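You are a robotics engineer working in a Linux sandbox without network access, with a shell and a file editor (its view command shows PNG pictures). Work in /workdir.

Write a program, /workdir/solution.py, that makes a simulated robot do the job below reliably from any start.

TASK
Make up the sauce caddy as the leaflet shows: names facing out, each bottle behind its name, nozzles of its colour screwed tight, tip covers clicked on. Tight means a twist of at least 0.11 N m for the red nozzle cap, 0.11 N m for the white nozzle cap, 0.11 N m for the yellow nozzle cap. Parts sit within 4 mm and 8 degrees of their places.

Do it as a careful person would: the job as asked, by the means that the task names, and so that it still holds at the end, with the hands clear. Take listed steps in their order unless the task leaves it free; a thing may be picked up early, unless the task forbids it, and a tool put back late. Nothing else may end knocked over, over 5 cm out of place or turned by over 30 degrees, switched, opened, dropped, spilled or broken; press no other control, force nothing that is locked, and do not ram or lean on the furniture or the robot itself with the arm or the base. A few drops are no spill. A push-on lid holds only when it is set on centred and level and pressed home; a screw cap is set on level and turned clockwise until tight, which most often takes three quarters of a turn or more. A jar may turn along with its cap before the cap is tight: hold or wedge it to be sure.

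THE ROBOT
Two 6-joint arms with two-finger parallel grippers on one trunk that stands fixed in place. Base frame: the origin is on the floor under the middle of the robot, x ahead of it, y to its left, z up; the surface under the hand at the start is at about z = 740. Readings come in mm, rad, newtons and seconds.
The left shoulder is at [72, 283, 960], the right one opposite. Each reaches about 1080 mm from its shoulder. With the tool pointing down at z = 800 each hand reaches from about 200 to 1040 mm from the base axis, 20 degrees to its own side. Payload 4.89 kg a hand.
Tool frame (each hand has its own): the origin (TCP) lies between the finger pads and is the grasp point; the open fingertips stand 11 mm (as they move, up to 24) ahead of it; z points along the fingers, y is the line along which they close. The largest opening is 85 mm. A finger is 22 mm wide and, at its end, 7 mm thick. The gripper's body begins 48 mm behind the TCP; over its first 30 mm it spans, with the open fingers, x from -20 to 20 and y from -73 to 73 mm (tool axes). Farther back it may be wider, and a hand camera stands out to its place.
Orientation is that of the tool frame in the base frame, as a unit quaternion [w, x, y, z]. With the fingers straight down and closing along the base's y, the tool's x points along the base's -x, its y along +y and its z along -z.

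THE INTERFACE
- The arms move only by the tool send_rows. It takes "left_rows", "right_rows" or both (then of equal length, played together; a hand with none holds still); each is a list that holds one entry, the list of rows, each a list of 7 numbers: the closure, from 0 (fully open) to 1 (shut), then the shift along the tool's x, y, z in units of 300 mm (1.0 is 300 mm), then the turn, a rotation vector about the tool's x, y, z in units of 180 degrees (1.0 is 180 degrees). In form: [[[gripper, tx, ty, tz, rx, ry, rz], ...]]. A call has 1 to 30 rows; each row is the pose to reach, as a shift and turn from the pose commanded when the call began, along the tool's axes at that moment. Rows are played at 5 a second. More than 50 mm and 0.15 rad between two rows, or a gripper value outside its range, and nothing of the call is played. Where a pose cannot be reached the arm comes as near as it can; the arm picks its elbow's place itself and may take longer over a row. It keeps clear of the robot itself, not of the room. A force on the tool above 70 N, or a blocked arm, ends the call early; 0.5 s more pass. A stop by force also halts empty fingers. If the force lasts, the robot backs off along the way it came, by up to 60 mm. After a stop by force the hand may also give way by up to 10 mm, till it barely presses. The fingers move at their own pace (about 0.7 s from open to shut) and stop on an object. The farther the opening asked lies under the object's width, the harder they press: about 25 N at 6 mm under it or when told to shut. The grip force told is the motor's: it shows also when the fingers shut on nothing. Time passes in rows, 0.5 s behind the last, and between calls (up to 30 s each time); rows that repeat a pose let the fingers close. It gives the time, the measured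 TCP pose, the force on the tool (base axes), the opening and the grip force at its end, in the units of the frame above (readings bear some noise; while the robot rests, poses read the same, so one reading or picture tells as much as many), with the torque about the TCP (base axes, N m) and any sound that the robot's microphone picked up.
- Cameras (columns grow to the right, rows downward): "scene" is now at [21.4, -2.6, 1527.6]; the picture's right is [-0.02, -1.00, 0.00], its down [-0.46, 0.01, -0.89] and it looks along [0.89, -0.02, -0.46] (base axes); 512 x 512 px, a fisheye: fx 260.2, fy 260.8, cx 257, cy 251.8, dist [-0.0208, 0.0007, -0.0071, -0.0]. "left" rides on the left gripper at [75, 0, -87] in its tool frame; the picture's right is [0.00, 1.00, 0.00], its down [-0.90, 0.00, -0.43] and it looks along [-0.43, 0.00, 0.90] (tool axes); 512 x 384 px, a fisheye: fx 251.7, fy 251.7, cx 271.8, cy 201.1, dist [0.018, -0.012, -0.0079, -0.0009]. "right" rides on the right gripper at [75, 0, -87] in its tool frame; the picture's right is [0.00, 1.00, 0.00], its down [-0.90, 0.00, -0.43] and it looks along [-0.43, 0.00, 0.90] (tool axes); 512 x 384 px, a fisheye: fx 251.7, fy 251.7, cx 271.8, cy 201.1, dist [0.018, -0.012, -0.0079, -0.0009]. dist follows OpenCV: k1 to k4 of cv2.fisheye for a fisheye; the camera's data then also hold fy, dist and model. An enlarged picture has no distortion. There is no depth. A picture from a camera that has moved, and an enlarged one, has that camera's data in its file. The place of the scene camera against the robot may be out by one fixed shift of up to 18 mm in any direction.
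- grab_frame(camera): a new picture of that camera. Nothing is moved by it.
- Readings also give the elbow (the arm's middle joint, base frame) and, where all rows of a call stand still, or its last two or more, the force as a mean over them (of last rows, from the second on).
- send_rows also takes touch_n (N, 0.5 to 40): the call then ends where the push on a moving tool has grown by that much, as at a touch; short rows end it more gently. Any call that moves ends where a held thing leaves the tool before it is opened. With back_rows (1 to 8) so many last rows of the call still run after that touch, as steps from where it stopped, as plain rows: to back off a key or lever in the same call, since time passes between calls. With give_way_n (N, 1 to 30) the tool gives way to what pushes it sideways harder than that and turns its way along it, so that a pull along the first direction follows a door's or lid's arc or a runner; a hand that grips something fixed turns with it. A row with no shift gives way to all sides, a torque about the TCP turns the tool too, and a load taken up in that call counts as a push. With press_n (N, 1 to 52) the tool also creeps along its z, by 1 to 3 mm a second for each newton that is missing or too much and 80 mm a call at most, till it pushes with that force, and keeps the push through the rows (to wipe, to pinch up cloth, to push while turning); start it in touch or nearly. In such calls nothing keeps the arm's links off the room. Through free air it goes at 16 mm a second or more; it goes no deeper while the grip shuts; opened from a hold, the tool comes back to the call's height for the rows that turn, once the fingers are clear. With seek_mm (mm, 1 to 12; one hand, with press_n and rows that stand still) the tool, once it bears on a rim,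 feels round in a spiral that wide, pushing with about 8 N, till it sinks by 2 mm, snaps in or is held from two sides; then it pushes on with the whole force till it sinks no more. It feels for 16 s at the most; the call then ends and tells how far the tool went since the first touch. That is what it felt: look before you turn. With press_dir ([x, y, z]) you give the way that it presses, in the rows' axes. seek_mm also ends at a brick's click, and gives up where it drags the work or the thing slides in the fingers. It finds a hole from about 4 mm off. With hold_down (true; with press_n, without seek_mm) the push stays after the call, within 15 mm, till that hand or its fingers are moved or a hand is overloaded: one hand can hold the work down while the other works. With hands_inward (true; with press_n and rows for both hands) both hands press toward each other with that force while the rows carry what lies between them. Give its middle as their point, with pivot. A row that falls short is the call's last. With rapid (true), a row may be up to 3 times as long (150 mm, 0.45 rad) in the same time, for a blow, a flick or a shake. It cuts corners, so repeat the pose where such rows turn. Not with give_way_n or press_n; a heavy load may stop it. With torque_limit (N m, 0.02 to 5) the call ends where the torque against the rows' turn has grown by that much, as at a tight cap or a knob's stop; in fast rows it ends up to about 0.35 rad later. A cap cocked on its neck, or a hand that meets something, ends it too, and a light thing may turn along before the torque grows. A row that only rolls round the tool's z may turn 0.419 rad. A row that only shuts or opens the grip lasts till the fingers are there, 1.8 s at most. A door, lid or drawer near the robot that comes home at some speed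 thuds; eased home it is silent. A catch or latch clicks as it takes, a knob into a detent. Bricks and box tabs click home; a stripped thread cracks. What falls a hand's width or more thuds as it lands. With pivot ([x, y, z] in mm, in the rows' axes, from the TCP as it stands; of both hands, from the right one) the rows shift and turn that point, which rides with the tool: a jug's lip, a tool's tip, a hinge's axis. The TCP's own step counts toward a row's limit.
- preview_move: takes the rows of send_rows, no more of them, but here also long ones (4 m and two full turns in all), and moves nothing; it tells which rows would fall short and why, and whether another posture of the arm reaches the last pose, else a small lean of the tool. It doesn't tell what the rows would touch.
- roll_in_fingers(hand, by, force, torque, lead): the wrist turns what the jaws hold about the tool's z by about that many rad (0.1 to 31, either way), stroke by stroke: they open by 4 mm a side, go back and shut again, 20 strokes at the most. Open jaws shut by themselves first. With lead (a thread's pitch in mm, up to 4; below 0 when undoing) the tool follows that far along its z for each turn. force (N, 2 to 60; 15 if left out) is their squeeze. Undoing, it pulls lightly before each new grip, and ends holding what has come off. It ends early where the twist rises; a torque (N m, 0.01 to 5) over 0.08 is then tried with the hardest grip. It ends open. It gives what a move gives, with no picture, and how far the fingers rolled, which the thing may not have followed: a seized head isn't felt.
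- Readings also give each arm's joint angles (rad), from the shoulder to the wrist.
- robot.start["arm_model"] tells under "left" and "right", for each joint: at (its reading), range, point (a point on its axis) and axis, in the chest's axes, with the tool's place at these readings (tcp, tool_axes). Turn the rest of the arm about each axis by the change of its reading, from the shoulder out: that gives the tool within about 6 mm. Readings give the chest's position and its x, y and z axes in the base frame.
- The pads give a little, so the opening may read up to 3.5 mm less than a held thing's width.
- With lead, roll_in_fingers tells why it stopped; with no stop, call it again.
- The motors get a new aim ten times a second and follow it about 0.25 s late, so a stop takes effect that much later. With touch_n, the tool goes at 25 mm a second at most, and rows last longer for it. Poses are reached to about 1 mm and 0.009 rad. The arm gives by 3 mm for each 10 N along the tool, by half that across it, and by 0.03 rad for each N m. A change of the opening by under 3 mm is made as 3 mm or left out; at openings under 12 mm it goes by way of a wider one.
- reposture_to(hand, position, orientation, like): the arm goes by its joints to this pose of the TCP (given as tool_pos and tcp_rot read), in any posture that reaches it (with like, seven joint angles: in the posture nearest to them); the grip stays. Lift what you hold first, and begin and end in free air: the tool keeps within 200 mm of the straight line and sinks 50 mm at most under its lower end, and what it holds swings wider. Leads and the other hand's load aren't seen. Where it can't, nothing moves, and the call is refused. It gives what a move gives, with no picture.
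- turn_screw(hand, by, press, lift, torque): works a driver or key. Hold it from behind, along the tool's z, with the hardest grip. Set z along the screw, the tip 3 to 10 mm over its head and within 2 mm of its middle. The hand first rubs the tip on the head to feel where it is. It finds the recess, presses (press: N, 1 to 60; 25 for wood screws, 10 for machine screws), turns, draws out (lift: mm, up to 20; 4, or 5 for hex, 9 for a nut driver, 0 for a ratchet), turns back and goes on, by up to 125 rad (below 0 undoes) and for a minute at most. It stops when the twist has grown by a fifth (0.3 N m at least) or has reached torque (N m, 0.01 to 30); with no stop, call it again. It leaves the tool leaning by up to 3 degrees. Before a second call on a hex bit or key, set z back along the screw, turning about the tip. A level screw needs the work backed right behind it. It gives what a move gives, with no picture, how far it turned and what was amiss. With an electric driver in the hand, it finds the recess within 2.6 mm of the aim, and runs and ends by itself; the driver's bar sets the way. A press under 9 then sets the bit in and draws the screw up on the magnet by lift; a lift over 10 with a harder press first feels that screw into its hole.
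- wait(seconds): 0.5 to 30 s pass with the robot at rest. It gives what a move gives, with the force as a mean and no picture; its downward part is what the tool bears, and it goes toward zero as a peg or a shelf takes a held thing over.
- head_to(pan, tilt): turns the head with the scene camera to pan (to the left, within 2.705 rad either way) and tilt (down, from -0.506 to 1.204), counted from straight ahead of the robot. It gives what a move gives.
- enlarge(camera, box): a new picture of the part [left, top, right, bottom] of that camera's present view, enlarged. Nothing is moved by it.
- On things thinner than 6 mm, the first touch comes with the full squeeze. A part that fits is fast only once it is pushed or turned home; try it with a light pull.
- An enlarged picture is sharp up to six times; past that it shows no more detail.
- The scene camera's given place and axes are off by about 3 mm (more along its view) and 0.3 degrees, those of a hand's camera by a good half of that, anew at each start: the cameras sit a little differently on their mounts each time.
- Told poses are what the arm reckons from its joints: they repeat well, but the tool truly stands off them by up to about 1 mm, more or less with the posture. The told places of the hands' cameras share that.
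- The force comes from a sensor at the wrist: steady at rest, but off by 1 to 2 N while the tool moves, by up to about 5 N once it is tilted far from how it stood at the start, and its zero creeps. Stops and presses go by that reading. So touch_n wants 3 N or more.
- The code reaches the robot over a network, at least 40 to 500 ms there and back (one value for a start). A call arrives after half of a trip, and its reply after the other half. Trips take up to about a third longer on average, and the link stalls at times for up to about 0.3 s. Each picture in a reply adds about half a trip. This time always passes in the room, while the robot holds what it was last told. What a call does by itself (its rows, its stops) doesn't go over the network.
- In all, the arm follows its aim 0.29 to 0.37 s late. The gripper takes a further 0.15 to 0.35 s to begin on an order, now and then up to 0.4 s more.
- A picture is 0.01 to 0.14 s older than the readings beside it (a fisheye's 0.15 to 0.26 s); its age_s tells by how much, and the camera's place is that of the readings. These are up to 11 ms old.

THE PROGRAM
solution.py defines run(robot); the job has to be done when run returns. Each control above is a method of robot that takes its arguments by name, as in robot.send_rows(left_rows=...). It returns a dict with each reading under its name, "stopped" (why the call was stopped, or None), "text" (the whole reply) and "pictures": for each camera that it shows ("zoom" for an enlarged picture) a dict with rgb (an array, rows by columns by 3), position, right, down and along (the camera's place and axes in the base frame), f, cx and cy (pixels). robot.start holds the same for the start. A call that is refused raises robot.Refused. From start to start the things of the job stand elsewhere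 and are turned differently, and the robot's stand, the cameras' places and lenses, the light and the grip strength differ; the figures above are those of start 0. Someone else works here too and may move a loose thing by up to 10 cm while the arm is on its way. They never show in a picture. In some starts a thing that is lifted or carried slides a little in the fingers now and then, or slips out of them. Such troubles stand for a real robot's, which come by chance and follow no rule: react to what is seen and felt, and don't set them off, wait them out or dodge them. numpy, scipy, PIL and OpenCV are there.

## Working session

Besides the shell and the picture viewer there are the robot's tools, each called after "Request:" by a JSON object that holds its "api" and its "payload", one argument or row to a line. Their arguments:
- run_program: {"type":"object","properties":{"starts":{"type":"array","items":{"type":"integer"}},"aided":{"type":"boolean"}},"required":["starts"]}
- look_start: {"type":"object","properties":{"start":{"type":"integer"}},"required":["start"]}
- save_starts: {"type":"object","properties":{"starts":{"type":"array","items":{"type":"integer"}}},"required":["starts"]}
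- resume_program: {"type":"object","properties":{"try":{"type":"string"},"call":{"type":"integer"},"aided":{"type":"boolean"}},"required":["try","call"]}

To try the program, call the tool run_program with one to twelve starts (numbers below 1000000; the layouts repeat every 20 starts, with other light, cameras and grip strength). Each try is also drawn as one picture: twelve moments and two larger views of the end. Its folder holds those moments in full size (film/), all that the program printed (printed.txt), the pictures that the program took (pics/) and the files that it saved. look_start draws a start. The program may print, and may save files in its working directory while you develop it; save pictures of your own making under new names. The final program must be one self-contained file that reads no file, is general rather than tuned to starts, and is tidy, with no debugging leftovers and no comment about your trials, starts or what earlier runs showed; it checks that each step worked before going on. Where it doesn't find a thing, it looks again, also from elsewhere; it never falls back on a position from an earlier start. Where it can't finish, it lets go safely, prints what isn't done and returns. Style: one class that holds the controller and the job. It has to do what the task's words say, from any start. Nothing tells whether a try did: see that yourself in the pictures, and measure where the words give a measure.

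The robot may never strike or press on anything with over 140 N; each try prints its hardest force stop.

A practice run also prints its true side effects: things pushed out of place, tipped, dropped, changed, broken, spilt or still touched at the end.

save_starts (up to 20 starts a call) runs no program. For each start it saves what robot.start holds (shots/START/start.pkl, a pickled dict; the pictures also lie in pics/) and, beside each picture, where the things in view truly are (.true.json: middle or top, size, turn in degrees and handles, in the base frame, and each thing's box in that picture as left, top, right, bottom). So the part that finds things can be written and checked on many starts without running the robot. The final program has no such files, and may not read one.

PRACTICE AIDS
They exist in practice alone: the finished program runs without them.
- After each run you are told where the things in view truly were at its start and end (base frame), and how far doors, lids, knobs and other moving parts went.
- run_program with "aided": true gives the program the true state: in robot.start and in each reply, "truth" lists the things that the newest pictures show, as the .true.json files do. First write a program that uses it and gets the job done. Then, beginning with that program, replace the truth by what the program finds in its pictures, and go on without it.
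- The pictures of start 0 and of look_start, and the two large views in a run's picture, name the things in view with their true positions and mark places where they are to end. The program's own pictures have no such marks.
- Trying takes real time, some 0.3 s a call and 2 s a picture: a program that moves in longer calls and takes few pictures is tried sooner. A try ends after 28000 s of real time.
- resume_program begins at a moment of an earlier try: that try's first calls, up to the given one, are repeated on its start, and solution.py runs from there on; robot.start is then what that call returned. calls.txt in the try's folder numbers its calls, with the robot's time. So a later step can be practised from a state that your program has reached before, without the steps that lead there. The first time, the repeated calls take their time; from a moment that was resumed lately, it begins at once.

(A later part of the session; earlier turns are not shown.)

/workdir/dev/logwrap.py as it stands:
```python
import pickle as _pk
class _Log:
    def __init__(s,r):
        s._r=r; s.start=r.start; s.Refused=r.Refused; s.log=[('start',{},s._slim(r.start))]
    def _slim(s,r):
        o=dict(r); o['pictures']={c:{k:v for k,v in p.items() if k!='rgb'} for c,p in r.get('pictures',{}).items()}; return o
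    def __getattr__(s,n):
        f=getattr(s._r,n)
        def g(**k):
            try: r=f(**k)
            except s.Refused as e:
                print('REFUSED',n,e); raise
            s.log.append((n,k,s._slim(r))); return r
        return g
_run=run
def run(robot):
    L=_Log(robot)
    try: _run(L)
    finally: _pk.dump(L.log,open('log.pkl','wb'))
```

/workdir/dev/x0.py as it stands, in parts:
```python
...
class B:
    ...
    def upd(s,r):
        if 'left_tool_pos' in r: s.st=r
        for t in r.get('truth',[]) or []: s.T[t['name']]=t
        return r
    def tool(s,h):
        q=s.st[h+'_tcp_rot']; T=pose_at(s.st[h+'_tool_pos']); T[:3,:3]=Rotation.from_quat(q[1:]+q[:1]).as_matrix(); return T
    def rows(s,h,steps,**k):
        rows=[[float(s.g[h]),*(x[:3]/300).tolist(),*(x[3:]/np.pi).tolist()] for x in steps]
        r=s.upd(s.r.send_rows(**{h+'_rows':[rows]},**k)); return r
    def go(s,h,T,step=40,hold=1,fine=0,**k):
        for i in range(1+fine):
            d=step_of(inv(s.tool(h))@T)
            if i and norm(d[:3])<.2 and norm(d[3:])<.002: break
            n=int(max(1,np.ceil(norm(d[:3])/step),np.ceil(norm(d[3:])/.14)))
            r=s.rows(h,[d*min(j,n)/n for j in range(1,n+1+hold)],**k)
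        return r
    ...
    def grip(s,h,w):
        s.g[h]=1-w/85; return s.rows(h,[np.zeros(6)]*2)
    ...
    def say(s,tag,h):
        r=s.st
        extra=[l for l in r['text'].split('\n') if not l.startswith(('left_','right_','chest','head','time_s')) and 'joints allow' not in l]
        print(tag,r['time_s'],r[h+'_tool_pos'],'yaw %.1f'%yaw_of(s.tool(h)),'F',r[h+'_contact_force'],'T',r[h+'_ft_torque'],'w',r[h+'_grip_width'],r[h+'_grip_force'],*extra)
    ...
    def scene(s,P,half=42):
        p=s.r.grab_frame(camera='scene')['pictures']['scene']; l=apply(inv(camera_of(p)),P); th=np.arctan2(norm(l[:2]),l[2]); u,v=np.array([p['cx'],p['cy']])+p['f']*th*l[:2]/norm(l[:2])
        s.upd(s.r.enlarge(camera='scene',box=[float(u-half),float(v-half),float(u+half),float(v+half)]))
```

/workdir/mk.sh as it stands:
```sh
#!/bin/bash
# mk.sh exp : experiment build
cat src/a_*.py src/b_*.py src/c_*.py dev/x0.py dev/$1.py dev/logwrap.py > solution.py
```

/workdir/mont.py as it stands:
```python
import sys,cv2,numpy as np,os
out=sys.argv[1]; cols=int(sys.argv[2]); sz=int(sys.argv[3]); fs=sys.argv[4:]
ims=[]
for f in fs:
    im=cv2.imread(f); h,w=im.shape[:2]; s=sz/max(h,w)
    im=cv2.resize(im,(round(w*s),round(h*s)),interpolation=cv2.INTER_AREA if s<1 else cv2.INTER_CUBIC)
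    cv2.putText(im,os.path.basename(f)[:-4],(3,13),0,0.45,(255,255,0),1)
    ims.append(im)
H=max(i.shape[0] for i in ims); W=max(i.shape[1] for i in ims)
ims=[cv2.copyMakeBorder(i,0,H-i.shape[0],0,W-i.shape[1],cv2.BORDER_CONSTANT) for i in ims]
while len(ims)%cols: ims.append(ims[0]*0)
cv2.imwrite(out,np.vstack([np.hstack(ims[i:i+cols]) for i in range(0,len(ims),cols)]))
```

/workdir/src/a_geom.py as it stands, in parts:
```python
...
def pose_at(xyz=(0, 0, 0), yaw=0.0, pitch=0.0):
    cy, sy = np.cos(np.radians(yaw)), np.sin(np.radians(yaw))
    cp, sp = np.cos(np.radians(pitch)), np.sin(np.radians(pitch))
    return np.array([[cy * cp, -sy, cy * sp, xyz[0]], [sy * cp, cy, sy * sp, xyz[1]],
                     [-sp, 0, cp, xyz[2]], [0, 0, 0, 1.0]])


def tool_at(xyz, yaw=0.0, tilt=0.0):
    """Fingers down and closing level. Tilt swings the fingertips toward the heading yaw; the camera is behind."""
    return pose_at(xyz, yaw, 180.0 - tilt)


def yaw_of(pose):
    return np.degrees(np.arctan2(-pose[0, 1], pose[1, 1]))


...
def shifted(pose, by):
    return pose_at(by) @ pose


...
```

Request:
{"api": "resume_program", "payload": {
  "try": "runs/007_start3",
  "call": 43,
  "aided": true
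}}

```text
start 3: the program ran to its end; ended at 133 s after 34 calls; force stops 0; side effects: caddy ketchup is still touched; caddy ketchup nozzle is still touched; picture: runs/008_start3/film.png
truly, at the start (base frame, mm): sauce caddy middle [626.0, -2.0, 764.0], turned -94.0 degrees; name strip middle [711.0, -317.0, 775.0], turned -89.0 degrees; red sauce bottle middle [606.0, 443.0, 811.0], turned 31.0 degrees; white sauce bottle middle [477.0, 114.0, 811.0], turned 0.0 degrees; yellow sauce bottle middle [744.0, 308.0, 811.0], turned -96.0 degrees; red nozzle cap middle [439.0, -397.0, 763.0], turned -45.0 degrees; red tip cover middle [522.0, -376.0, 747.0], turned -63.0 degrees; white nozzle cap middle [437.0, -7.0, 763.0], turned 31.0 degrees; white tip cover middle [572.0, -194.0, 747.0], turned -54.0 degrees; yellow nozzle cap middle [783.0, -191.0, 763.0], turned 135.0 degrees; yellow tip cover middle [651.0, -276.0, 747.0], turned -96.0 degrees; drying rest middle [711.0, -317.0, 753.0], turned -89.0 degrees; leaflet middle [985.0, -181.0, 873.0], turned -90.0 degrees
truly, at the end (base frame, mm): sauce caddy middle [627.0, -1.0, 764.0], turned -94.0 degrees; name strip middle [711.0, -317.0, 775.0], turned -89.0 degrees; red sauce bottle middle [638.0, 71.0, 820.0], turned -54.0 degrees; white sauce bottle middle [477.0, 114.0, 811.0], turned 0.0 degrees; yellow sauce bottle middle [744.0, 308.0, 811.0], turned -96.0 degrees; red nozzle cap middle [638.0, 71.0, 901.0], turned -6.0 degrees; red tip cover middle [522.0, -376.0, 747.0], turned -63.0 degrees; white nozzle cap middle [437.0, -7.0, 763.0], turned 31.0 degrees; white tip cover middle [572.0, -194.0, 747.0], turned -54.0 degrees; yellow nozzle cap middle [783.0, -191.0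, 763.0], turned 135.0 degrees; yellow tip cover middle [651.0, -276.0, 747.0], turned -96.0 degrees; drying rest middle [711.0, -317.0, 753.0], turned -89.0 degrees; leaflet middle [985.0, -181.0, 873.0], turned -90.0 degrees
.0], -135.0)]
7 905.1 -120 [-0.5, -0.7, 6.6] 0.02 [([637.0, 71.0, 820.0], 24.0), ([637.0, 71.0, 905.0], -165.0)]
8 905.0 -145 [-0.5, -0.4, 4.5] 0.01 [([637.0, 71.0, 820.0], 23.0), ([638.0, 71.0, 905.0], 170.0)] right hand out of reach, approached as far as the arm can: row 3 (row 3: joint 6 at its end (1 is at the shoulder); short by 0.0 mm and 0.087 rad)
open 904.9 -145 [0.8, -0.3, 0.3] 0.0 [([637.0, 71.0, 820.0], 23.0), ([637.0, 71.0, 905.0], 170.0)]
shut 902.7 125 [-0.1, -0.1, 0.4] -0.01 [([637.0, 71.0, 820.0], 23.0), ([637.0, 71.0, 905.0], 170.0)]
0 902.4 95 [-1.4, -0.8, 7.1] 0.04 [([637.0, 71.0, 820.0], 23.0), ([637.0, 71.0, 904.0], 140.0)]
1 902.1 65 [-0.3, -1.4, 6.7] 0.03 [([637.0, 71.0, 820.0], 23.0), ([637.0, 71.0, 904.0], 110.0)]
2 901.8 35 [-1.1, -0.6, 6.6] 0.03 [([637.0, 71.0, 820.0], 23.0), ([637.0, 71.0, 904.0], 80.0)]
3 901.5 4 [-0.3, -0.9, 6.3] 0.03 [([637.0, 71.0, 820.0], 23.0), ([637.0, 71.0, 903.0], 50.0)]
4 901.3 -25 [-2.0, -1.1, 6.8] 0.04 [([637.0, 71.0, 820.0], 23.0), ([637.0, 71.0, 903.0], 20.0)]
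5 900.9 -55 [-1.3, -1.0, 6.7] 0.04 [([637.0, 71.0, 820.0], 23.0), ([637.0, 71.0, 903.0], -10.0)]
6 900.7 -85 [0.0, -0.8, 4.8] 0.03 [([637.0, 71.0, 820.0], 23.0), ([637.0, 71.0, 903.0], -40.0)]
7 900.4 -115 [-0.4, -0.7, 6.4] 0.05 [([637.0, 71.0, 820.0], 23.0), ([637.0, 71.0, 902.0], -70.0)]
8 900.5 -145 [0.0, 0.0, 6.3] 0.02 [([637.0, 71.0, 820.0], 22.0), ([637.0, 71.0, 902.0], -100.0)]
open 900.5 -145 [0.3, -0.2, 0.1] 0.01 [([637.0, 71.0, 820.0], 22.0), ([637.0, 71.0, 902.0], -100.0)]
shut 897.8 125 [0.3, -0.5, 0.5] 0.0 [([637.0, 71.0, 820.0], 22.0), ([637.0, 71.0, 902.0], -100.0)]
0 897.5 94 [-0.1, -0.3, 6.2] 0.04 [([637.0, 71.0, 820.0], 22.0), ([637.0, 71.0, 902.0], -130.0)]
1 897.2 64 [-1.3, -0.9, 10.3] 0.05 [([637.0, 71.0, 820.0], 22.0), ([637.0, 71.0, 902.0], -160.0)]
2 897.0 35 [-1.2, -2.6, 12.6] 0.02 [([637.0, 71.0, 820.0], 22.0), ([637.0, 71.0, 901.0], 170.0)]
3 896.7 4 [-2.3, -1.7, 16.5] 0.04 [([638.0, 71.0, 820.0], 22.0), ([638.0, 71.0, 901.0], 140.0)]
4 896.5 -25 [-1.9, -2.5, 18.2] 0.02 [([638.0, 71.0, 820.0], 22.0), ([638.0, 71.0, 901.0], 110.0)]
5 896.2 -55 [-2.8, -2.8, 22.2] 0.15 [([638.0, 71.0, 820.0], 22.0), ([638.0, 71.0, 901.0], 80.0)]
6 895.3 -85 [-0.3, -1.2, 22.9] 0.18 [([638.0, 71.0, 820.0], 3.0), ([638.0, 71.0, 901.0], 51.0)]
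7 892.5 -115 [-2.2, -1.2, 26.7] 0.18 [([638.0, 71.0, 820.0], -25.0), ([638.0, 71.0, 901.0], 23.0)]
8 892.2 -145 [-2.8, -1.8, 30.1] 0.24 [([638.0, 71.0, 820.0], -54.0), ([638.0, 71.0, 901.0], -6.0)]
```

```bash
cd /workdir; sed -n '42,46p;66,72p' runs/008_start3/calls.txt | tr '\n' ';'
cat > dev/x3.py <<'E'
def run(robot):
    b=B(robot); h='right'; b.g[h]=1
    def tr(): return [(b.T[n]['centre'],b.T[n]['yaw']) for n in ('red sauce bottle','red nozzle cap') if n in b.T]
    def s2(t):
        r=b.st; extra=[l[:90] for l in r['text'].split('\n') if not l.startswith(('left_','right_','chest','head','time_s')) and 'joints allow' not in l]
        print(t,r[h+'_tool_pos'][2],'%.1f'%yaw_of(b.tool(h)),r[h+'_contact_force'],r[h+'_ft_torque'][2],r['left_ft_torque'][2],b.T['red sauce bottle']['yaw'],b.T['red nozzle cap']['yaw'],*extra)
    b.upd(robot.grab_frame(camera='scene'))
    P=np.array([637.3,70.8,838.]); 
    def H(d): return tool_at(P,-4,60)@pose_at((0,0,-d))@pose_at(yaw=180)
    G=lambda d:tool_at(P,-4,60)@pose_at((0,0,-d))
    b.go('left',tool_at([400,300,1050],0,30)); b.say('a','left')
    b.go('left',tool_at([400,300,1050],0,30)@pose_at(yaw=90)); b.go('left',tool_at([400,300,1050],0,30)@pose_at(yaw=170)); b.say('a','left')
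    P=np.array([637.3,70.8,838.]); H=lambda d:tool_at(P,-94,60)@pose_at((0,0,-d))@pose_at(yaw=180)
    b.go('left',shifted(H(120),[0,0,120])); b.say('b','left')
    b.go('left',H(120)); b.go('left',H(-5),step=15,fine=1); b.say('c','left')
    b.grip('left',0); b.say('held','left')
    b.scene(P+[0,0,100],60)
    b.upd(robot.grab_frame(camera='scene'))
    b.rows(h,[np.r_[0,0,.75*j/8,0,0,np.radians(90*j/8)] for j in range(1,9)]); s2('pre')
    for i in range(26):
        b.rows(h,[np.r_[0,0,.05,0,0,np.radians(6)]]*4); s2(i)
        if b.st['stopped']: return
E
./mk.sh x3
```

```text
42 70.2 s grab_frame;43 70.3 s enlarge;44 70.4 s grab_frame;45 72.2 s send_rows;46 74.0 s send_rows;66 111.7 s send_rows;67 115.3 s send_rows;68 117.5 s send_rows;69 119.2 s send_rows;70 121.0 s send_rows;71 122.7 s send_rows;72 124.5 s send_rows;
```

Request:
{"api": "resume_program", "payload": {
  "try": "runs/008_start3",
  "call": 69,
  "aided": true
}}

```text
start 3: the program ran to its end; ended at 177 s after 39 calls; force stops 0; side effects: caddy ketchup nozzle is still touched; picture: runs/009_start3/film.png
truly, at the start (base frame, mm): sauce caddy middle [626.0, -2.0, 764.0], turned -94.0 degrees; name strip middle [711.0, -317.0, 775.0], turned -89.0 degrees; red sauce bottle middle [606.0, 443.0, 811.0], turned 31.0 degrees; white sauce bottle middle [477.0, 114.0, 811.0], turned 0.0 degrees; yellow sauce bottle middle [744.0, 308.0, 811.0], turned -96.0 degrees; red nozzle cap middle [439.0, -397.0, 763.0], turned -45.0 degrees; red tip cover middle [522.0, -376.0, 747.0], turned -63.0 degrees; white nozzle cap middle [437.0, -7.0, 763.0], turned 31.0 degrees; white tip cover middle [572.0, -194.0, 747.0], turned -54.0 degrees; yellow nozzle cap middle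 [783.0, -191.0, 763.0], turned 135.0 degrees; yellow tip cover middle [651.0, -276.0, 747.0], turned -96.0 degrees; drying rest middle [711.0, -317.0, 753.0], turned -89.0 degrees; leaflet middle [985.0, -181.0, 873.0], turned -90.0 degrees
truly, at the end (base frame, mm): sauce caddy middle [627.0, -1.0, 764.0], turned -94.0 degrees; name strip middle [711.0, -317.0, 775.0], turned -89.0 degrees; red sauce bottle middle [638.0, 70.0, 820.0], turned -73.0 degrees; white sauce bottle middle [477.0, 114.0, 811.0], turned 0.0 degrees; yellow sauce bottle middle [744.0, 308.0, 811.0], turned -96.0 degrees; red nozzle cap middle [638.0, 70.0, 901.0], turned -10.0 degrees; red tip cover middle [522.0, -376.0, 747.0], turned -63.0 degrees; white nozzle cap middle [437.0, -7.0, 763.0], turned 31.0 degrees; white tip cover middle [572.0, -194.0, 747.0], turned -54.0 degrees; yellow nozzle cap middle [783.0, -191.0, 763.0], turned 135.0 degrees; yellow tip cover middle [651.0, -276.0, 747.0], turned -96.0 degrees; drying rest middle [711.0, -317.0, 753.0], turned -89.0 degrees; leaflet middle [985.0, -181.0, 873.0], turned -90.0 degrees
a 122.3 [399.8, 300.1, 1050.1] yaw 0.0 F [-1.1, -0.2, 0.4] T [-0.09, -0.09, 0.03] w 85.2 0.0
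a 128.6 [399.8, 300.5, 1049.8] yaw -171.7 F [-0.7, -0.4, 0.1] T [-0.08, -0.07, 0.07] w 85.2 0.1
b 129.6 [405.7, 296.5, 1049.0] yaw -173.2 F [-0.8, -0.2, 0.2] T [-0.1, -0.08, 0.05] w 85.2 0.1 left hand out of reach, approached as far as the arm can: row 1 (row 1: joint 6 at its end (1 is at the shoulder); short by 13.0 mm and 0.087 rad)
c 132.5 [411.3, 287.9, 1044.2] yaw -175.1 F [-1.2, -0.3, -0.1] T [-0.09, -0.16, 0.07] w 85.2 0.0 left hand out of reach, approached as far as the arm can: row 1 (row 1: joint 6 at its end (1 is at the shoulder); short by 10.0 mm and 0.052 rad)
held 134.8 [411.5, 287.7, 1044.4] yaw -175.2 F [-1.1, -0.3, 0.3] T [-0.1, -0.13, 0.06] w 0.0 15.6
pre 896.6 4.5 [-0.3, -1.2, 6.3] 0.02 0.06 22.0 140.0
0 896.6 -1.5 [-0.3, -0.5, 6.3] 0.02 0.08 22.0 134.0
1 896.5 -7.3 [-0.3, -1.4, 5.8] 0.01 0.07 22.0 128.0
2 896.5 -13.3 [-1.0, -0.8, 6.9] 0.03 0.07 22.0 122.0
3 896.4 -19.5 [-0.3, -0.8, 5.9] 0.03 0.05 22.0 116.0
4 896.4 -25.5 [-1.2, -1.1, 6.2] 0.05 0.07 22.0 110.0
5 896.3 -31.6 [-0.8, -1.1, 6.7] 0.04 0.06 22.0 104.0
6 896.3 -37.4 [-1.3, -0.8, 6.1] 0.02 0.04 22.0 98.0
7 896.2 -43.3 [-0.8, -0.5, 6.1] 0.06 0.04 21.0 92.0
8 896.2 -49.5 [-0.4, -0.8, 6.4] 0.08 0.05 18.0 86.0
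9 896.2 -55.4 [-0.5, -0.9, 6.4] 0.03 0.05 12.0 80.0
10 896.2 -61.3 [1.3, -1.0, 8.2] 0.05 0.05 6.0 74.0
11 896.2 -67.3 [-1.2, -0.6, 8.5] 0.09 0.08 2.0 68.0
12 896.2 -73.4 [-1.6, -1.3, 8.4] 0.07 0.02 -3.0 62.0
13 896.2 -79.3 [-0.7, -0.7, 8.7] 0.08 0.06 -9.0 56.0
14 896.2 -85.5 [-0.3, -0.5, 8.4] 0.06 0.05 -15.0 50.0
15 896.2 -91.5 [-0.6, -0.9, 8.6] 0.07 0.07 -21.0 44.0
16 896.2 -97.3 [-0.4, -2.1, 8.4] 0.09 0.07 -26.0 38.0
17 896.2 -103.2 [-0.2, -1.8, 8.0] 0.07 0.04 -32.0 32.0
18 896.2 -109.2 [-0.4, -0.7, 7.9] 0.06 0.06 -38.0 26.0
19 896.2 -115.6 [1.0, -0.4, 8.0] 0.02 0.04 -45.0 20.0
20 896.1 -121.3 [-0.7, -1.5, 11.1] 0.09 0.08 -50.0 14.0
21 896.1 -127.5 [0.6, -1.5, 10.2] 0.05 0.06 -57.0 8.0
22 896.1 -133.2 [-0.2, -0.2, 10.5] 0.06 0.06 -62.0 2.0
23 896.1 -139.5 [-1.3, -1.6, 9.9] 0.08 0.06 -67.0 -4.0
24 896.1 -145.3 [0.4, 0.0, 10.4] 0.04 0.07 -73.0 -10.0
25 896.1 -145.3 [-0.5, 0.6, 10.5] 0.01 0.05 -73.0 -10.0 right hand out of reach, approached as far as the arm can: row 1 (row 1: joint 6 at its en
```

```bash
cd /workdir; python3 mont.py v/m.png 3 450 $(ls runs/007_start3/pics/*zoom.png | tail -4 | sed -n '3,4p') $(ls runs/009_start3/pics/*zoom.png | tail -1)
```

```text
(no output)
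```

View /workdir/v/m.png

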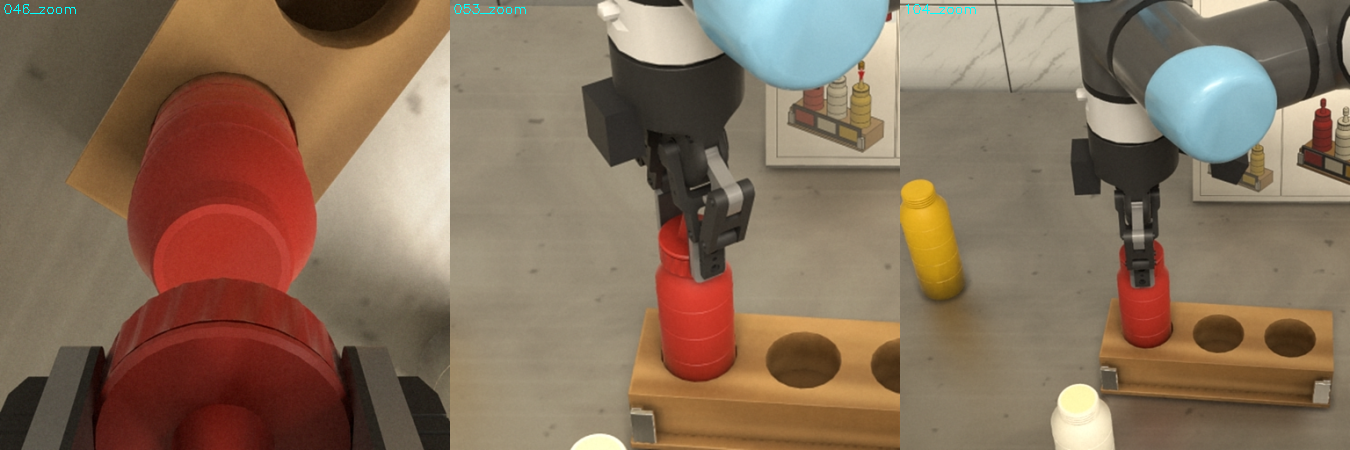

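```bash
cd /workdir; ls; cat mk.sh; cat src/a_geom.py src/b_shapes.py
```

```text
dev
mk.sh
mont.py
pics
runs
shots
solution.py
src
start0
summ.py
v
#!/bin/bash
# mk.sh exp : experiment build
cat src/a_*.py src/b_*.py src/c_*.py dev/x0.py dev/$1.py dev/logwrap.py > solution.py
"""Make up the sauce caddy: name strip, bottles, nozzle caps, tip covers, in the leaflet's order.

Lengths are in mm and angles in degrees unless a name says otherwise. A pose is a 4 x 4 matrix.
"""
import itertools

import cv2
import numpy as np
from scipy.spatial.transform import Rotation

HANDS = ("right", "left")
COLOURS = ("red", "white", "yellow")
UP = np.array([0.0, 0.0, 1.0])


# ------------------------------------------------------------------ poses

def pose_at(xyz=(0, 0, 0), yaw=0.0, pitch=0.0):
    cy, sy = np.cos(np.radians(yaw)), np.sin(np.radians(yaw))
    cp, sp = np.cos(np.radians(pitch)), np.sin(np.radians(pitch))
    return np.array([[cy * cp, -sy, cy * sp, xyz[0]], [sy * cp, cy, sy * sp, xyz[1]],
                     [-sp, 0, cp, xyz[2]], [0, 0, 0, 1.0]])


def tool_at(xyz, yaw=0.0, tilt=0.0):
    """Fingers down and closing level. Tilt swings the fingertips toward the heading yaw; the camera is behind."""
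    return pose_at(xyz, yaw, 180.0 - tilt)


def yaw_of(pose):
    return np.degrees(np.arctan2(-pose[0, 1], pose[1, 1]))


def tilt_of(tool):
    ahead = pose_at(yaw=yaw_of(tool))[:3, 0]
    return np.degrees(np.arctan2(tool[:3, 2] @ ahead, -tool[2, 2]))


def lean_of(pose):
    return np.degrees(np.arccos(np.clip(pose[2, 2], -1, 1)))


def wrap(angle):
    return (angle + 180.0) % 360.0 - 180.0


def apply(pose, points):
    return np.asarray(points, float) @ pose[:3, :3].T + pose[:3, 3]


def shifted(pose, by):
    return pose_at(by) @ pose


def nudge(step):
    """Pose of a shift and a rotation vector (rad)."""
    pose = pose_at(step[:3])
    pose[:3, :3] = Rotation.from_rotvec(step[3:]).as_matrix()
    return pose


def step_of(pose):
    return np.r_[pose[:3, 3], Rotation.from_matrix(pose[:3, :3]).as_rotvec()]


inv = np.linalg.inv
norm = np.linalg.norm


# ------------------------------------------------------------------ shapes of the parts
# A shape has convex "solids" (point clouds) and further "edges" (rows of point and tangent).

def ring(radius, z, count=36, x=0.0):
    angle = np.arange(count) * 2 * np.pi / count
    return np.c_[x + radius * np.cos(angle), radius * np.sin(angle), np.full(count, float(z))]


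def lathe(*profile):
    return np.vstack([ring(radius, z) for z, radius in profile])


def lattice(xs, ys, zs):
    return np.array(list(itertools.product(xs, ys, zs)), float)


def line(start, end, count):
    start, end = np.array(start, float), np.array(end, float)
    return np.c_[np.linspace(start, end, count), np.tile((end - start) / norm(end - start), (count, 1))]


def circle(radius, z, count=36, x=0.0):
    return np.c_[ring(radius, z, count, x), np.cross(UP, ring(1.0, 0, count))]


CADDY_HEIGHT, LEDGE_HEIGHT, CLIP_HEIGHT = 49.0, 10.0, 40.0
HOLE_PITCH, HOLE_RADIUS, HOLE_FLOOR = 72.0, 25.65, 10.0
STRIP_HEIGHT, STRIP_ON_REST, LABEL_PITCH = 55.0, 8.0, 67.3
BOTTLE_HEIGHT, CAP_HEIGHT, COVER_HEIGHT, COVER_RADIUS = 142.0, 47.0, 19.0, 7.0


def rims(holes):
    return np.vstack([circle(HOLE_RADIUS, CADDY_HEIGHT, x=HOLE_PITCH * k) for k in holes])


# The caddy, the strip, its rest and the leaflet: x runs left to right as seen from the front, y to the back.
CADDY = {"solids": [lattice((-114.8, 114.8), (-39.9, 39.9), (0, CADDY_HEIGHT)),
                    lattice((-114.8, 114.8), (-49.5, 0), (0, LEDGE_HEIGHT)),
                    lattice((-113.5, -97), (-49.3, -40), (LEDGE_HEIGHT, CLIP_HEIGHT)),
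                    lattice((97, 113.5), (-49.3, -40), (LEDGE_HEIGHT, CLIP_HEIGHT))],
         "edges": rims((-1, 0, 1))}
BOARD = {"solids": [lattice((-104, 104), (-2, 2), (0, STRIP_HEIGHT))]}
STRIP = {**BOARD, "edges": np.vstack([
    part for x in (-LABEL_PITCH, 0, LABEL_PITCH) for part in (
        line((x - 24, -2, 45.3), (x + 24, -2, 45.3), 10),
        line((x - 28.3, -2, 20), (x - 28.3, -2, 42), 8), line((x + 28.3, -2, 20), (x + 28.3, -2, 42), 8))])}
REST = {"solids": [lattice((-65, 65), (-25, 25), (0, 8)), lattice((-65, 65), (-12, 12), (8, 26))]}
LEAFLET = {"solids": [np.vstack([lattice((-210, 210), (0, 193), (0,)), lattice((-210, 210), (96,), (265,))])]}
BOTTLE = {"solids": [lathe((0, 22), (3, 25), (116, 25), (128, 16.9)), lathe((128, 16.9), (141, 16.9), (BOTTLE_HEIGHT, 16))]}
CAP = {"solids": [lathe((0, 20.8), (16.2, 20.8), (17, 20)), lathe((17, 8), (35, 4)),
                  lathe((35, 4), (45.5, 4), (CAP_HEIGHT, 2.6))]}
COVER = {"solids": [lathe((0, 6.5), (0.5, COVER_RADIUS), (16, COVER_RADIUS), (COVER_HEIGHT, 4.8))]}
OPEN_PADS = {"solids": [], "edges": np.vstack([
    part for s in (-1, 1) for part in (
        line((-11, s * 42.6, -22), (-11, s * 42.6, 4), 24), line((-6, s * 42.6, 11.1), (6, s * 42.6, 11.1), 14),
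        line((11, s * 49.1, -1), (11, s * 49.1, 5), 8), line((9.4, s * 44, 9.5), (9.4, s * 48, 9.5), 8))])}


def tip_ahead(opening):
    """How far the fingertips stand ahead of the TCP: they swing forward as they close."""
    return 11.1 + 57.2 * (np.cos(np.arcsin((opening / 2 - 5.1) / 57.2)) - np.cos(np.arcsin(37.5 / 57.2))) * 0.945


def finger_solids(opening):
    inner, tip = opening / 2, tip_ahead(opening)
    solids = [lattice((-20, 20), (-38, 38), (-48, -70))]
    for s in (-1, 1):
        solids.append(lattice((-11, 11), (s * inner, s * (inner + 7)), (tip, tip - 38)))
        solids.append(np.vstack([lattice((-8, 8), (s * (inner + 7), s * (inner + 13)), (tip - 17,)),
                                 lattice((-19, 19), (s * (inner + 1), s * (inner + 27)), (tip - 45,)),
                                 lattice((-19, 19), (s * 10, s * 70), (-68,))]))
    return solids
```

```bash
cd /workdir; cat src/c_vision.py; cat dev/x0.py; cat dev/logwrap.py
```

```text
# ------------------------------------------------------------------ pictures
# A view is a picture without distortion: "camera" (pose: right, down, along), f, centre and rgb.

def make_view(picture, camera):
    rgb = cv2.GaussianBlur(picture["rgb"].astype(np.float32), (0, 0), 0.9)
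    total = rgb.sum(2) + 30.0
    tones = np.dstack([0.3 * np.log(total), (rgb[..., 0] - rgb[..., 1]) / total * 1.5,
                       (rgb[..., 1] - rgb[..., 2]) / total * 1.5])
    return {"camera": camera, "f": picture["f"], "centre": np.array([picture["cx"], picture["cy"]]),
            "rgb": rgb, "tones": tones.astype(np.float32)}


def camera_of(picture):
    camera = pose_at(picture["position"])
    camera[:3, :3] = Rotation.from_matrix(np.c_[picture["right"], picture["down"], picture["along"]]).as_matrix()
    return camera


def project(view, points):
    local = (np.asarray(points, float) - view["camera"][:3, 3]) @ view["camera"][:3, :3]
    return view["centre"] + view["f"] * local[..., :2] / np.maximum(local[..., 2:], 1.0)


def sample(image, pixels):
    pixels = np.asarray(pixels, np.float32)
    return cv2.remap(image, pixels[..., 0], pixels[..., 1], cv2.INTER_LINEAR)


def hull(pixels):
    """Indices of the corners of the convex outline, and the outward normal of each side."""
    corners = cv2.convexHull(pixels.astype(np.float32), returnPoints=False)[:, 0]
    sides = np.roll(pixels[corners], -1, 0) - pixels[corners]
    return corners, np.c_[sides[:, 1], -sides[:, 0]] / (norm(sides, axis=1, keepdims=True) + 1e-9)


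def outside_by(pixels, cloud):
    corners, normals = hull(cloud)
    return (pixels @ normals.T - (cloud[corners] * normals).sum(1)).max(1)


def contour(view, shape, pose, blockers=()):
    """Points of the shape's visible edges (in its own frame), their pixels and normals, and the visible share."""
    clouds = [project(view, apply(pose, solid)) for solid in shape["solids"]]
    spacing = max(2.5, np.ptp(np.vstack(clouds), axis=0).sum() / 80) if clouds else 0
    points, normals = [], []
    for solid, cloud in zip(shape["solids"], clouds):
        corners, outward = hull(cloud)
        loop = np.r_[corners, corners[0]]
        run = np.r_[0, np.cumsum(norm(np.diff(cloud[loop], axis=0), axis=1))]
        at = np.arange(spacing / 2, run[-1], spacing)
        found = np.c_[tuple(np.interp(at, run, solid[loop, k]) for k in range(3))]
        pixels = project(view, apply(pose, found))
        free = np.ones(len(at), bool)
        for other in clouds:
            if other is not cloud:
                free &= outside_by(pixels, other) > 1.0
        points.append(found[free])
        normals.append(outward[np.searchsorted(run, at) - 1][free])
    if "edges" in shape:
        start, tangent = shape["edges"][:, :3], shape["edges"][:, 3:]
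        along = project(view, apply(pose, start + 0.2 * tangent)) - project(view, apply(pose, start))
        points.append(start)
        normals.append(np.c_[along[:, 1], -along[:, 0]] / (norm(along, axis=1, keepdims=True) + 1e-9))
    points, normals = np.vstack(points), np.vstack(normals)
    world, eye = apply(pose, points), view["camera"][:3, 3]
    pixels = project(view, world)
    seen = ((pixels > 4) & (pixels < np.array(view["rgb"].shape[1::-1]) - 5)).all(1)
    for blocker in blockers:
        if ((blocker - eye) @ view["camera"][:3, 2]).min() > 5:
            behind = norm(world - eye, axis=1) > norm(blocker - eye, axis=1).min()
            seen &= ~behind | (outside_by(pixels, project(view, blocker)) > 3)
    return points[seen], pixels[seen], normals[seen], seen.mean()


def edge_offsets(view, pixels, normals, reach):
    """How far along each normal the clearest edge lies, and whether there is one."""
    steps = np.arange(-reach - 1.5, reach + 1.6, 0.5)
    profile = sample(view["tones"], pixels[:, None] + normals[:, None] * steps[:, None])
    slope, steps = norm(profile[:, 4:] - profile[:, :-4], axis=2), steps[2:-2]
    before, middle, after = slope[:, :-2], slope[:, 1:-1], slope[:, 2:]
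    peaks = middle * (middle >= before) * (middle >= after) * (1 - 0.5 * (steps[1:-1] / reach) ** 2)
    pick = np.arange(len(pixels)), peaks.argmax(1)
    bend = np.minimum(before[pick] - 2 * middle[pick] + after[pick], -1e-9)
    return steps[1:-1][pick[1]] + 0.25 * (before[pick] - after[pick]) / bend, peaks[pick] > 0.014


def best_shift(view, pixels, normals, reach):
    """Shift in the picture, within reach, that lays the contour best on edges, and the share of it that then does."""
    if "slopes" not in view:
        small = cv2.pyrDown(view["tones"])
        across, down = (cv2.Sobel(small, cv2.CV_32F, *order) / 4 for order in ((1, 0), (0, 1)))
        slopes = [norm(across * np.cos(a) + down * np.sin(a), axis=2) for a in np.arange(8) * np.pi / 8]
        view["slopes"] = [cv2.dilate((s * s / (s * s + 0.04 ** 2)).astype(np.float32), np.ones((3, 3))) + 0.3 * np.minimum(s, 0.3)
                          for s in slopes]
    half = int(reach / 2) + 1
    padded = [np.pad(s, half + 1) for s in view["slopes"]]
    bins = np.round(np.arctan2(normals[:, 1], normals[:, 0]) * 8 / np.pi).astype(int) % 8
    score = sum(padded[b][v + 1:v + 2 * half + 2, u + 1:u + 2 * half + 2]
                for b, (u, v) in zip(bins, np.round(pixels / 2).astype(int))) / len(pixels)
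    row, column = np.unravel_index(score.argmax(), score.shape)
    return 2.0 * np.array([column - half, row - half]), score.max()


def pixel_rates(view, pose, points, freedoms):
    """Pixel motion of the points for a unit of each freedom (rows of shift and turn in the shape's frame)."""
    here = project(view, apply(pose, points))
    return np.stack([(project(view, apply(pose @ nudge(f * 1e-3), points)) - here) * 1e3 for f in freedoms], -1)


def align(view, shape, pose, freedoms, search, blockers=()):
    """Slide the shape by up to search mm to where its contour matches; the first two freedoms do the sliding."""
    score = 0.0
    for reach in (search, search / 3):
        points, pixels, normals, _ = contour(view, shape, pose, blockers)
        if len(points) < 12:
            return pose, 0.0
        scale = view["f"] / norm(apply(pose, points.mean(0)) - view["camera"][:3, 3])
        shift, score = best_shift(view, pixels, normals, min(200, reach * scale))
        rates = pixel_rates(view, pose, points, freedoms[:2]).mean(0)
        pose = pose @ nudge(np.linalg.lstsq(rates, shift, rcond=0.05)[0] @ freedoms[:2])
    return pose, score


def refine(views, shape, pose, freedoms, blockers=(), reaches=(9, 6, 4, 3, 2.5, 2.5)):
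    """Fit the pose to the edges in the views. Each freedom is scaled to how far it is expected to go.

    Returns the pose and the share of the visible contour that lies on an edge.
    """
    moved, match = np.zeros(len(freedoms)), 0.0
    for reach in reaches:
        rates, offsets, clear = [], [], []
        for view in views:
            points, pixels, normals, _ = contour(view, shape, pose, blockers)
            if len(points) >= 12:
                offset, found = edge_offsets(view, pixels, normals, reach)
                rates.append(np.einsum("nk,nkf->nf", normals, pixel_rates(view, pose, points, freedoms)))
                offsets.append(offset)
                clear.append(found)
        if not rates:
            return pose, 0.0
        rates, offsets, clear = np.vstack(rates), np.concatenate(offsets), np.concatenate(clear)
        step = np.zeros(len(freedoms))
        for width in np.linspace(reach, max(0.7, reach / 4), 5):
            weighted = rates.T * clear / (1 + ((offsets - rates @ step) / width) ** 2) ** 2
            step = np.linalg.solve(weighted @ rates + np.eye(len(step)), weighted @ offsets - moved)
        pose, moved = pose @ nudge(step @ freedoms), moved + step
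        match = np.mean(clear & (np.abs(offsets - rates @ step) < 1.5))
    return pose, match


def freedoms_of(pose, shifts=(), turns=(), about=None):
    """Freedoms of a shape at pose from shifts (mm) and turns (degrees, about a point) given in the base frame."""
    back = pose[:3, :3].T
    pivot = np.zeros(3) if about is None else apply(inv(pose), about)
    turns = [back @ np.radians(turn) for turn in turns]
    return np.array([np.r_[back @ shift, 0, 0, 0] for shift in shifts] + [np.r_[np.cross(pivot, t), t] for t in turns])


def calibrate(picture, mount):
    """The hand camera's true pose in the tool frame, from the outline of the open finger pads."""
    view = make_view(picture, mount)
    turns = np.degrees(0.003) * mount[:3, :3].T
    freedoms = freedoms_of(np.eye(4), 2.5 * mount[:3, :3].T, turns, mount[:3, 3])
    starts = [align(view, OPEN_PADS, pose_at(depth * mount[:3, 2]), freedoms, 9) for depth in (-6, -3, 0, 3, 6)]
    pose, match = max((refine([view], OPEN_PADS, start, freedoms) for start, _ in starts), key=lambda fit: fit[1])
    return inv(pose) @ mount, match

# ---- experiment scaffold
X,Y=np.eye(3)[:2]
class B:
    def __init__(s,robot,cal=None):
        s.r=robot; s.st=robot.start; s.g={h:0. for h in HANDS}; s.T={}; s.upd(robot.start)
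        s.nom=pose_at((75,0,-87),0,-25.5)@pose_at(yaw=90)
        s.mount=cal or {}
        s.lens=dict(f=251.7,cx=271.8,cy=201.1)
    def upd(s,r):
        if 'left_tool_pos' in r: s.st=r
        for t in r.get('truth',[]) or []: s.T[t['name']]=t
        return r
    def tool(s,h):
        q=s.st[h+'_tcp_rot']; T=pose_at(s.st[h+'_tool_pos']); T[:3,:3]=Rotation.from_quat(q[1:]+q[:1]).as_matrix(); return T
    def rows(s,h,steps,**k):
        rows=[[float(s.g[h]),*(x[:3]/300).tolist(),*(x[3:]/np.pi).tolist()] for x in steps]
        r=s.upd(s.r.send_rows(**{h+'_rows':[rows]},**k)); return r
    def go(s,h,T,step=40,hold=1,fine=0,**k):
        for i in range(1+fine):
            d=step_of(inv(s.tool(h))@T)
            if i and norm(d[:3])<.2 and norm(d[3:])<.002: break
            n=int(max(1,np.ceil(norm(d[:3])/step),np.ceil(norm(d[3:])/.14)))
            r=s.rows(h,[d*min(j,n)/n for j in range(1,n+1+hold)],**k)
        return r
    def by(s,h,d,**k): return s.go(h,shifted(s.tool(h),d),**k)
    def grip(s,h,w):
        s.g[h]=1-w/85; return s.rows(h,[np.zeros(6)]*2)
    def cal(s,h):
        p=s.r.enlarge(camera=h,box=[152,143,392,383])['pictures']['zoom']; s.mount[h],q=calibrate(p,s.nom); print('cal',h,q,s.mount[h].round(5).tolist())
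    def look(s,h,P,rad):
        l=apply(inv(s.tool(h)@s.nom),P); th=np.arctan2(norm(l[:2]),l[2]); u,v=np.array([271.8,201.1])+251.7*th*l[:2]/norm(l[:2])
        half=max(42,251.7*np.arctan(rad/norm(l)))
        p=s.upd(s.r.enlarge(camera=h,box=[float(max(0,u-half)),float(max(0,v-half)),float(min(512,u+half)),float(min(384,v+half))]))['pictures']['zoom']
        C=camera_of(p)@inv(s.nom); C[:3,3]=s.tool(h)[:3,3]
        return make_view(p,C@s.mount[h])
    def blockers(s,h): return [apply(s.tool(h),c) for c in finger_solids(s.st[h+'_grip_width'])]
    def fit(s,h,shape,T,rad,mid,shifts=(3*X,3*Y),turns=(),search=8,v=None,bl=(),about=None):
        v=v or s.look(h,apply(T,mid),rad); bl=s.blockers(h)+list(bl); fr=freedoms_of(T,shifts,turns,about)
        if search: T,_=align(v,shape,T,fr,search,bl)
        T,q=refine([v],shape,T,fr,bl); print('  fit',T[:3,3].round(2),'yaw %.2f lean %.2f q %.2f'%(yaw_of(T),lean_of(T),q)); s.v=v
        return T
    def say(s,tag,h):
        r=s.st
        extra=[l for l in r['text'].split('\n') if not l.startswith(('left_','right_','chest','head','time_s')) and 'joints allow' not in l]
        print(tag,r['time_s'],r[h+'_tool_pos'],'yaw %.1f'%yaw_of(s.tool(h)),'F',r[h+'_contact_force'],'T',r[h+'_ft_torque'],'w',r[h+'_grip_width'],r[h+'_grip_force'],*extra)
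    def foot(s,n): return np.r_[s.T[n]['centre'][:2],740]
    def scene(s,P,half=42):
        p=s.r.grab_frame(camera='scene')['pictures']['scene']; l=apply(inv(camera_of(p)),P); th=np.arctan2(norm(l[:2]),l[2]); u,v=np.array([p['cx'],p['cy']])+p['f']*th*l[:2]/norm(l[:2])
        s.upd(s.r.enlarge(camera='scene',box=[float(u-half),float(v-half),float(u+half),float(v+half)]))
import pickle as _pk
class _Log:
    def __init__(s,r):
        s._r=r; s.start=r.start; s.Refused=r.Refused; s.log=[('start',{},s._slim(r.start))]
    def _slim(s,r):
        o=dict(r); o['pictures']={c:{k:v for k,v in p.items() if k!='rgb'} for c,p in r.get('pictures',{}).items()}; return o
    def __getattr__(s,n):
        f=getattr(s._r,n)
        def g(**k):
            try: r=f(**k)
            except s.Refused as e:
                print('REFUSED',n,e); raise
            s.log.append((n,k,s._slim(r))); return r
        return g
_run=run
def run(robot):
    L=_Log(robot)
    try: _run(L)
    finally: _pk.dump(L.log,open('log.pkl','wb'))
```

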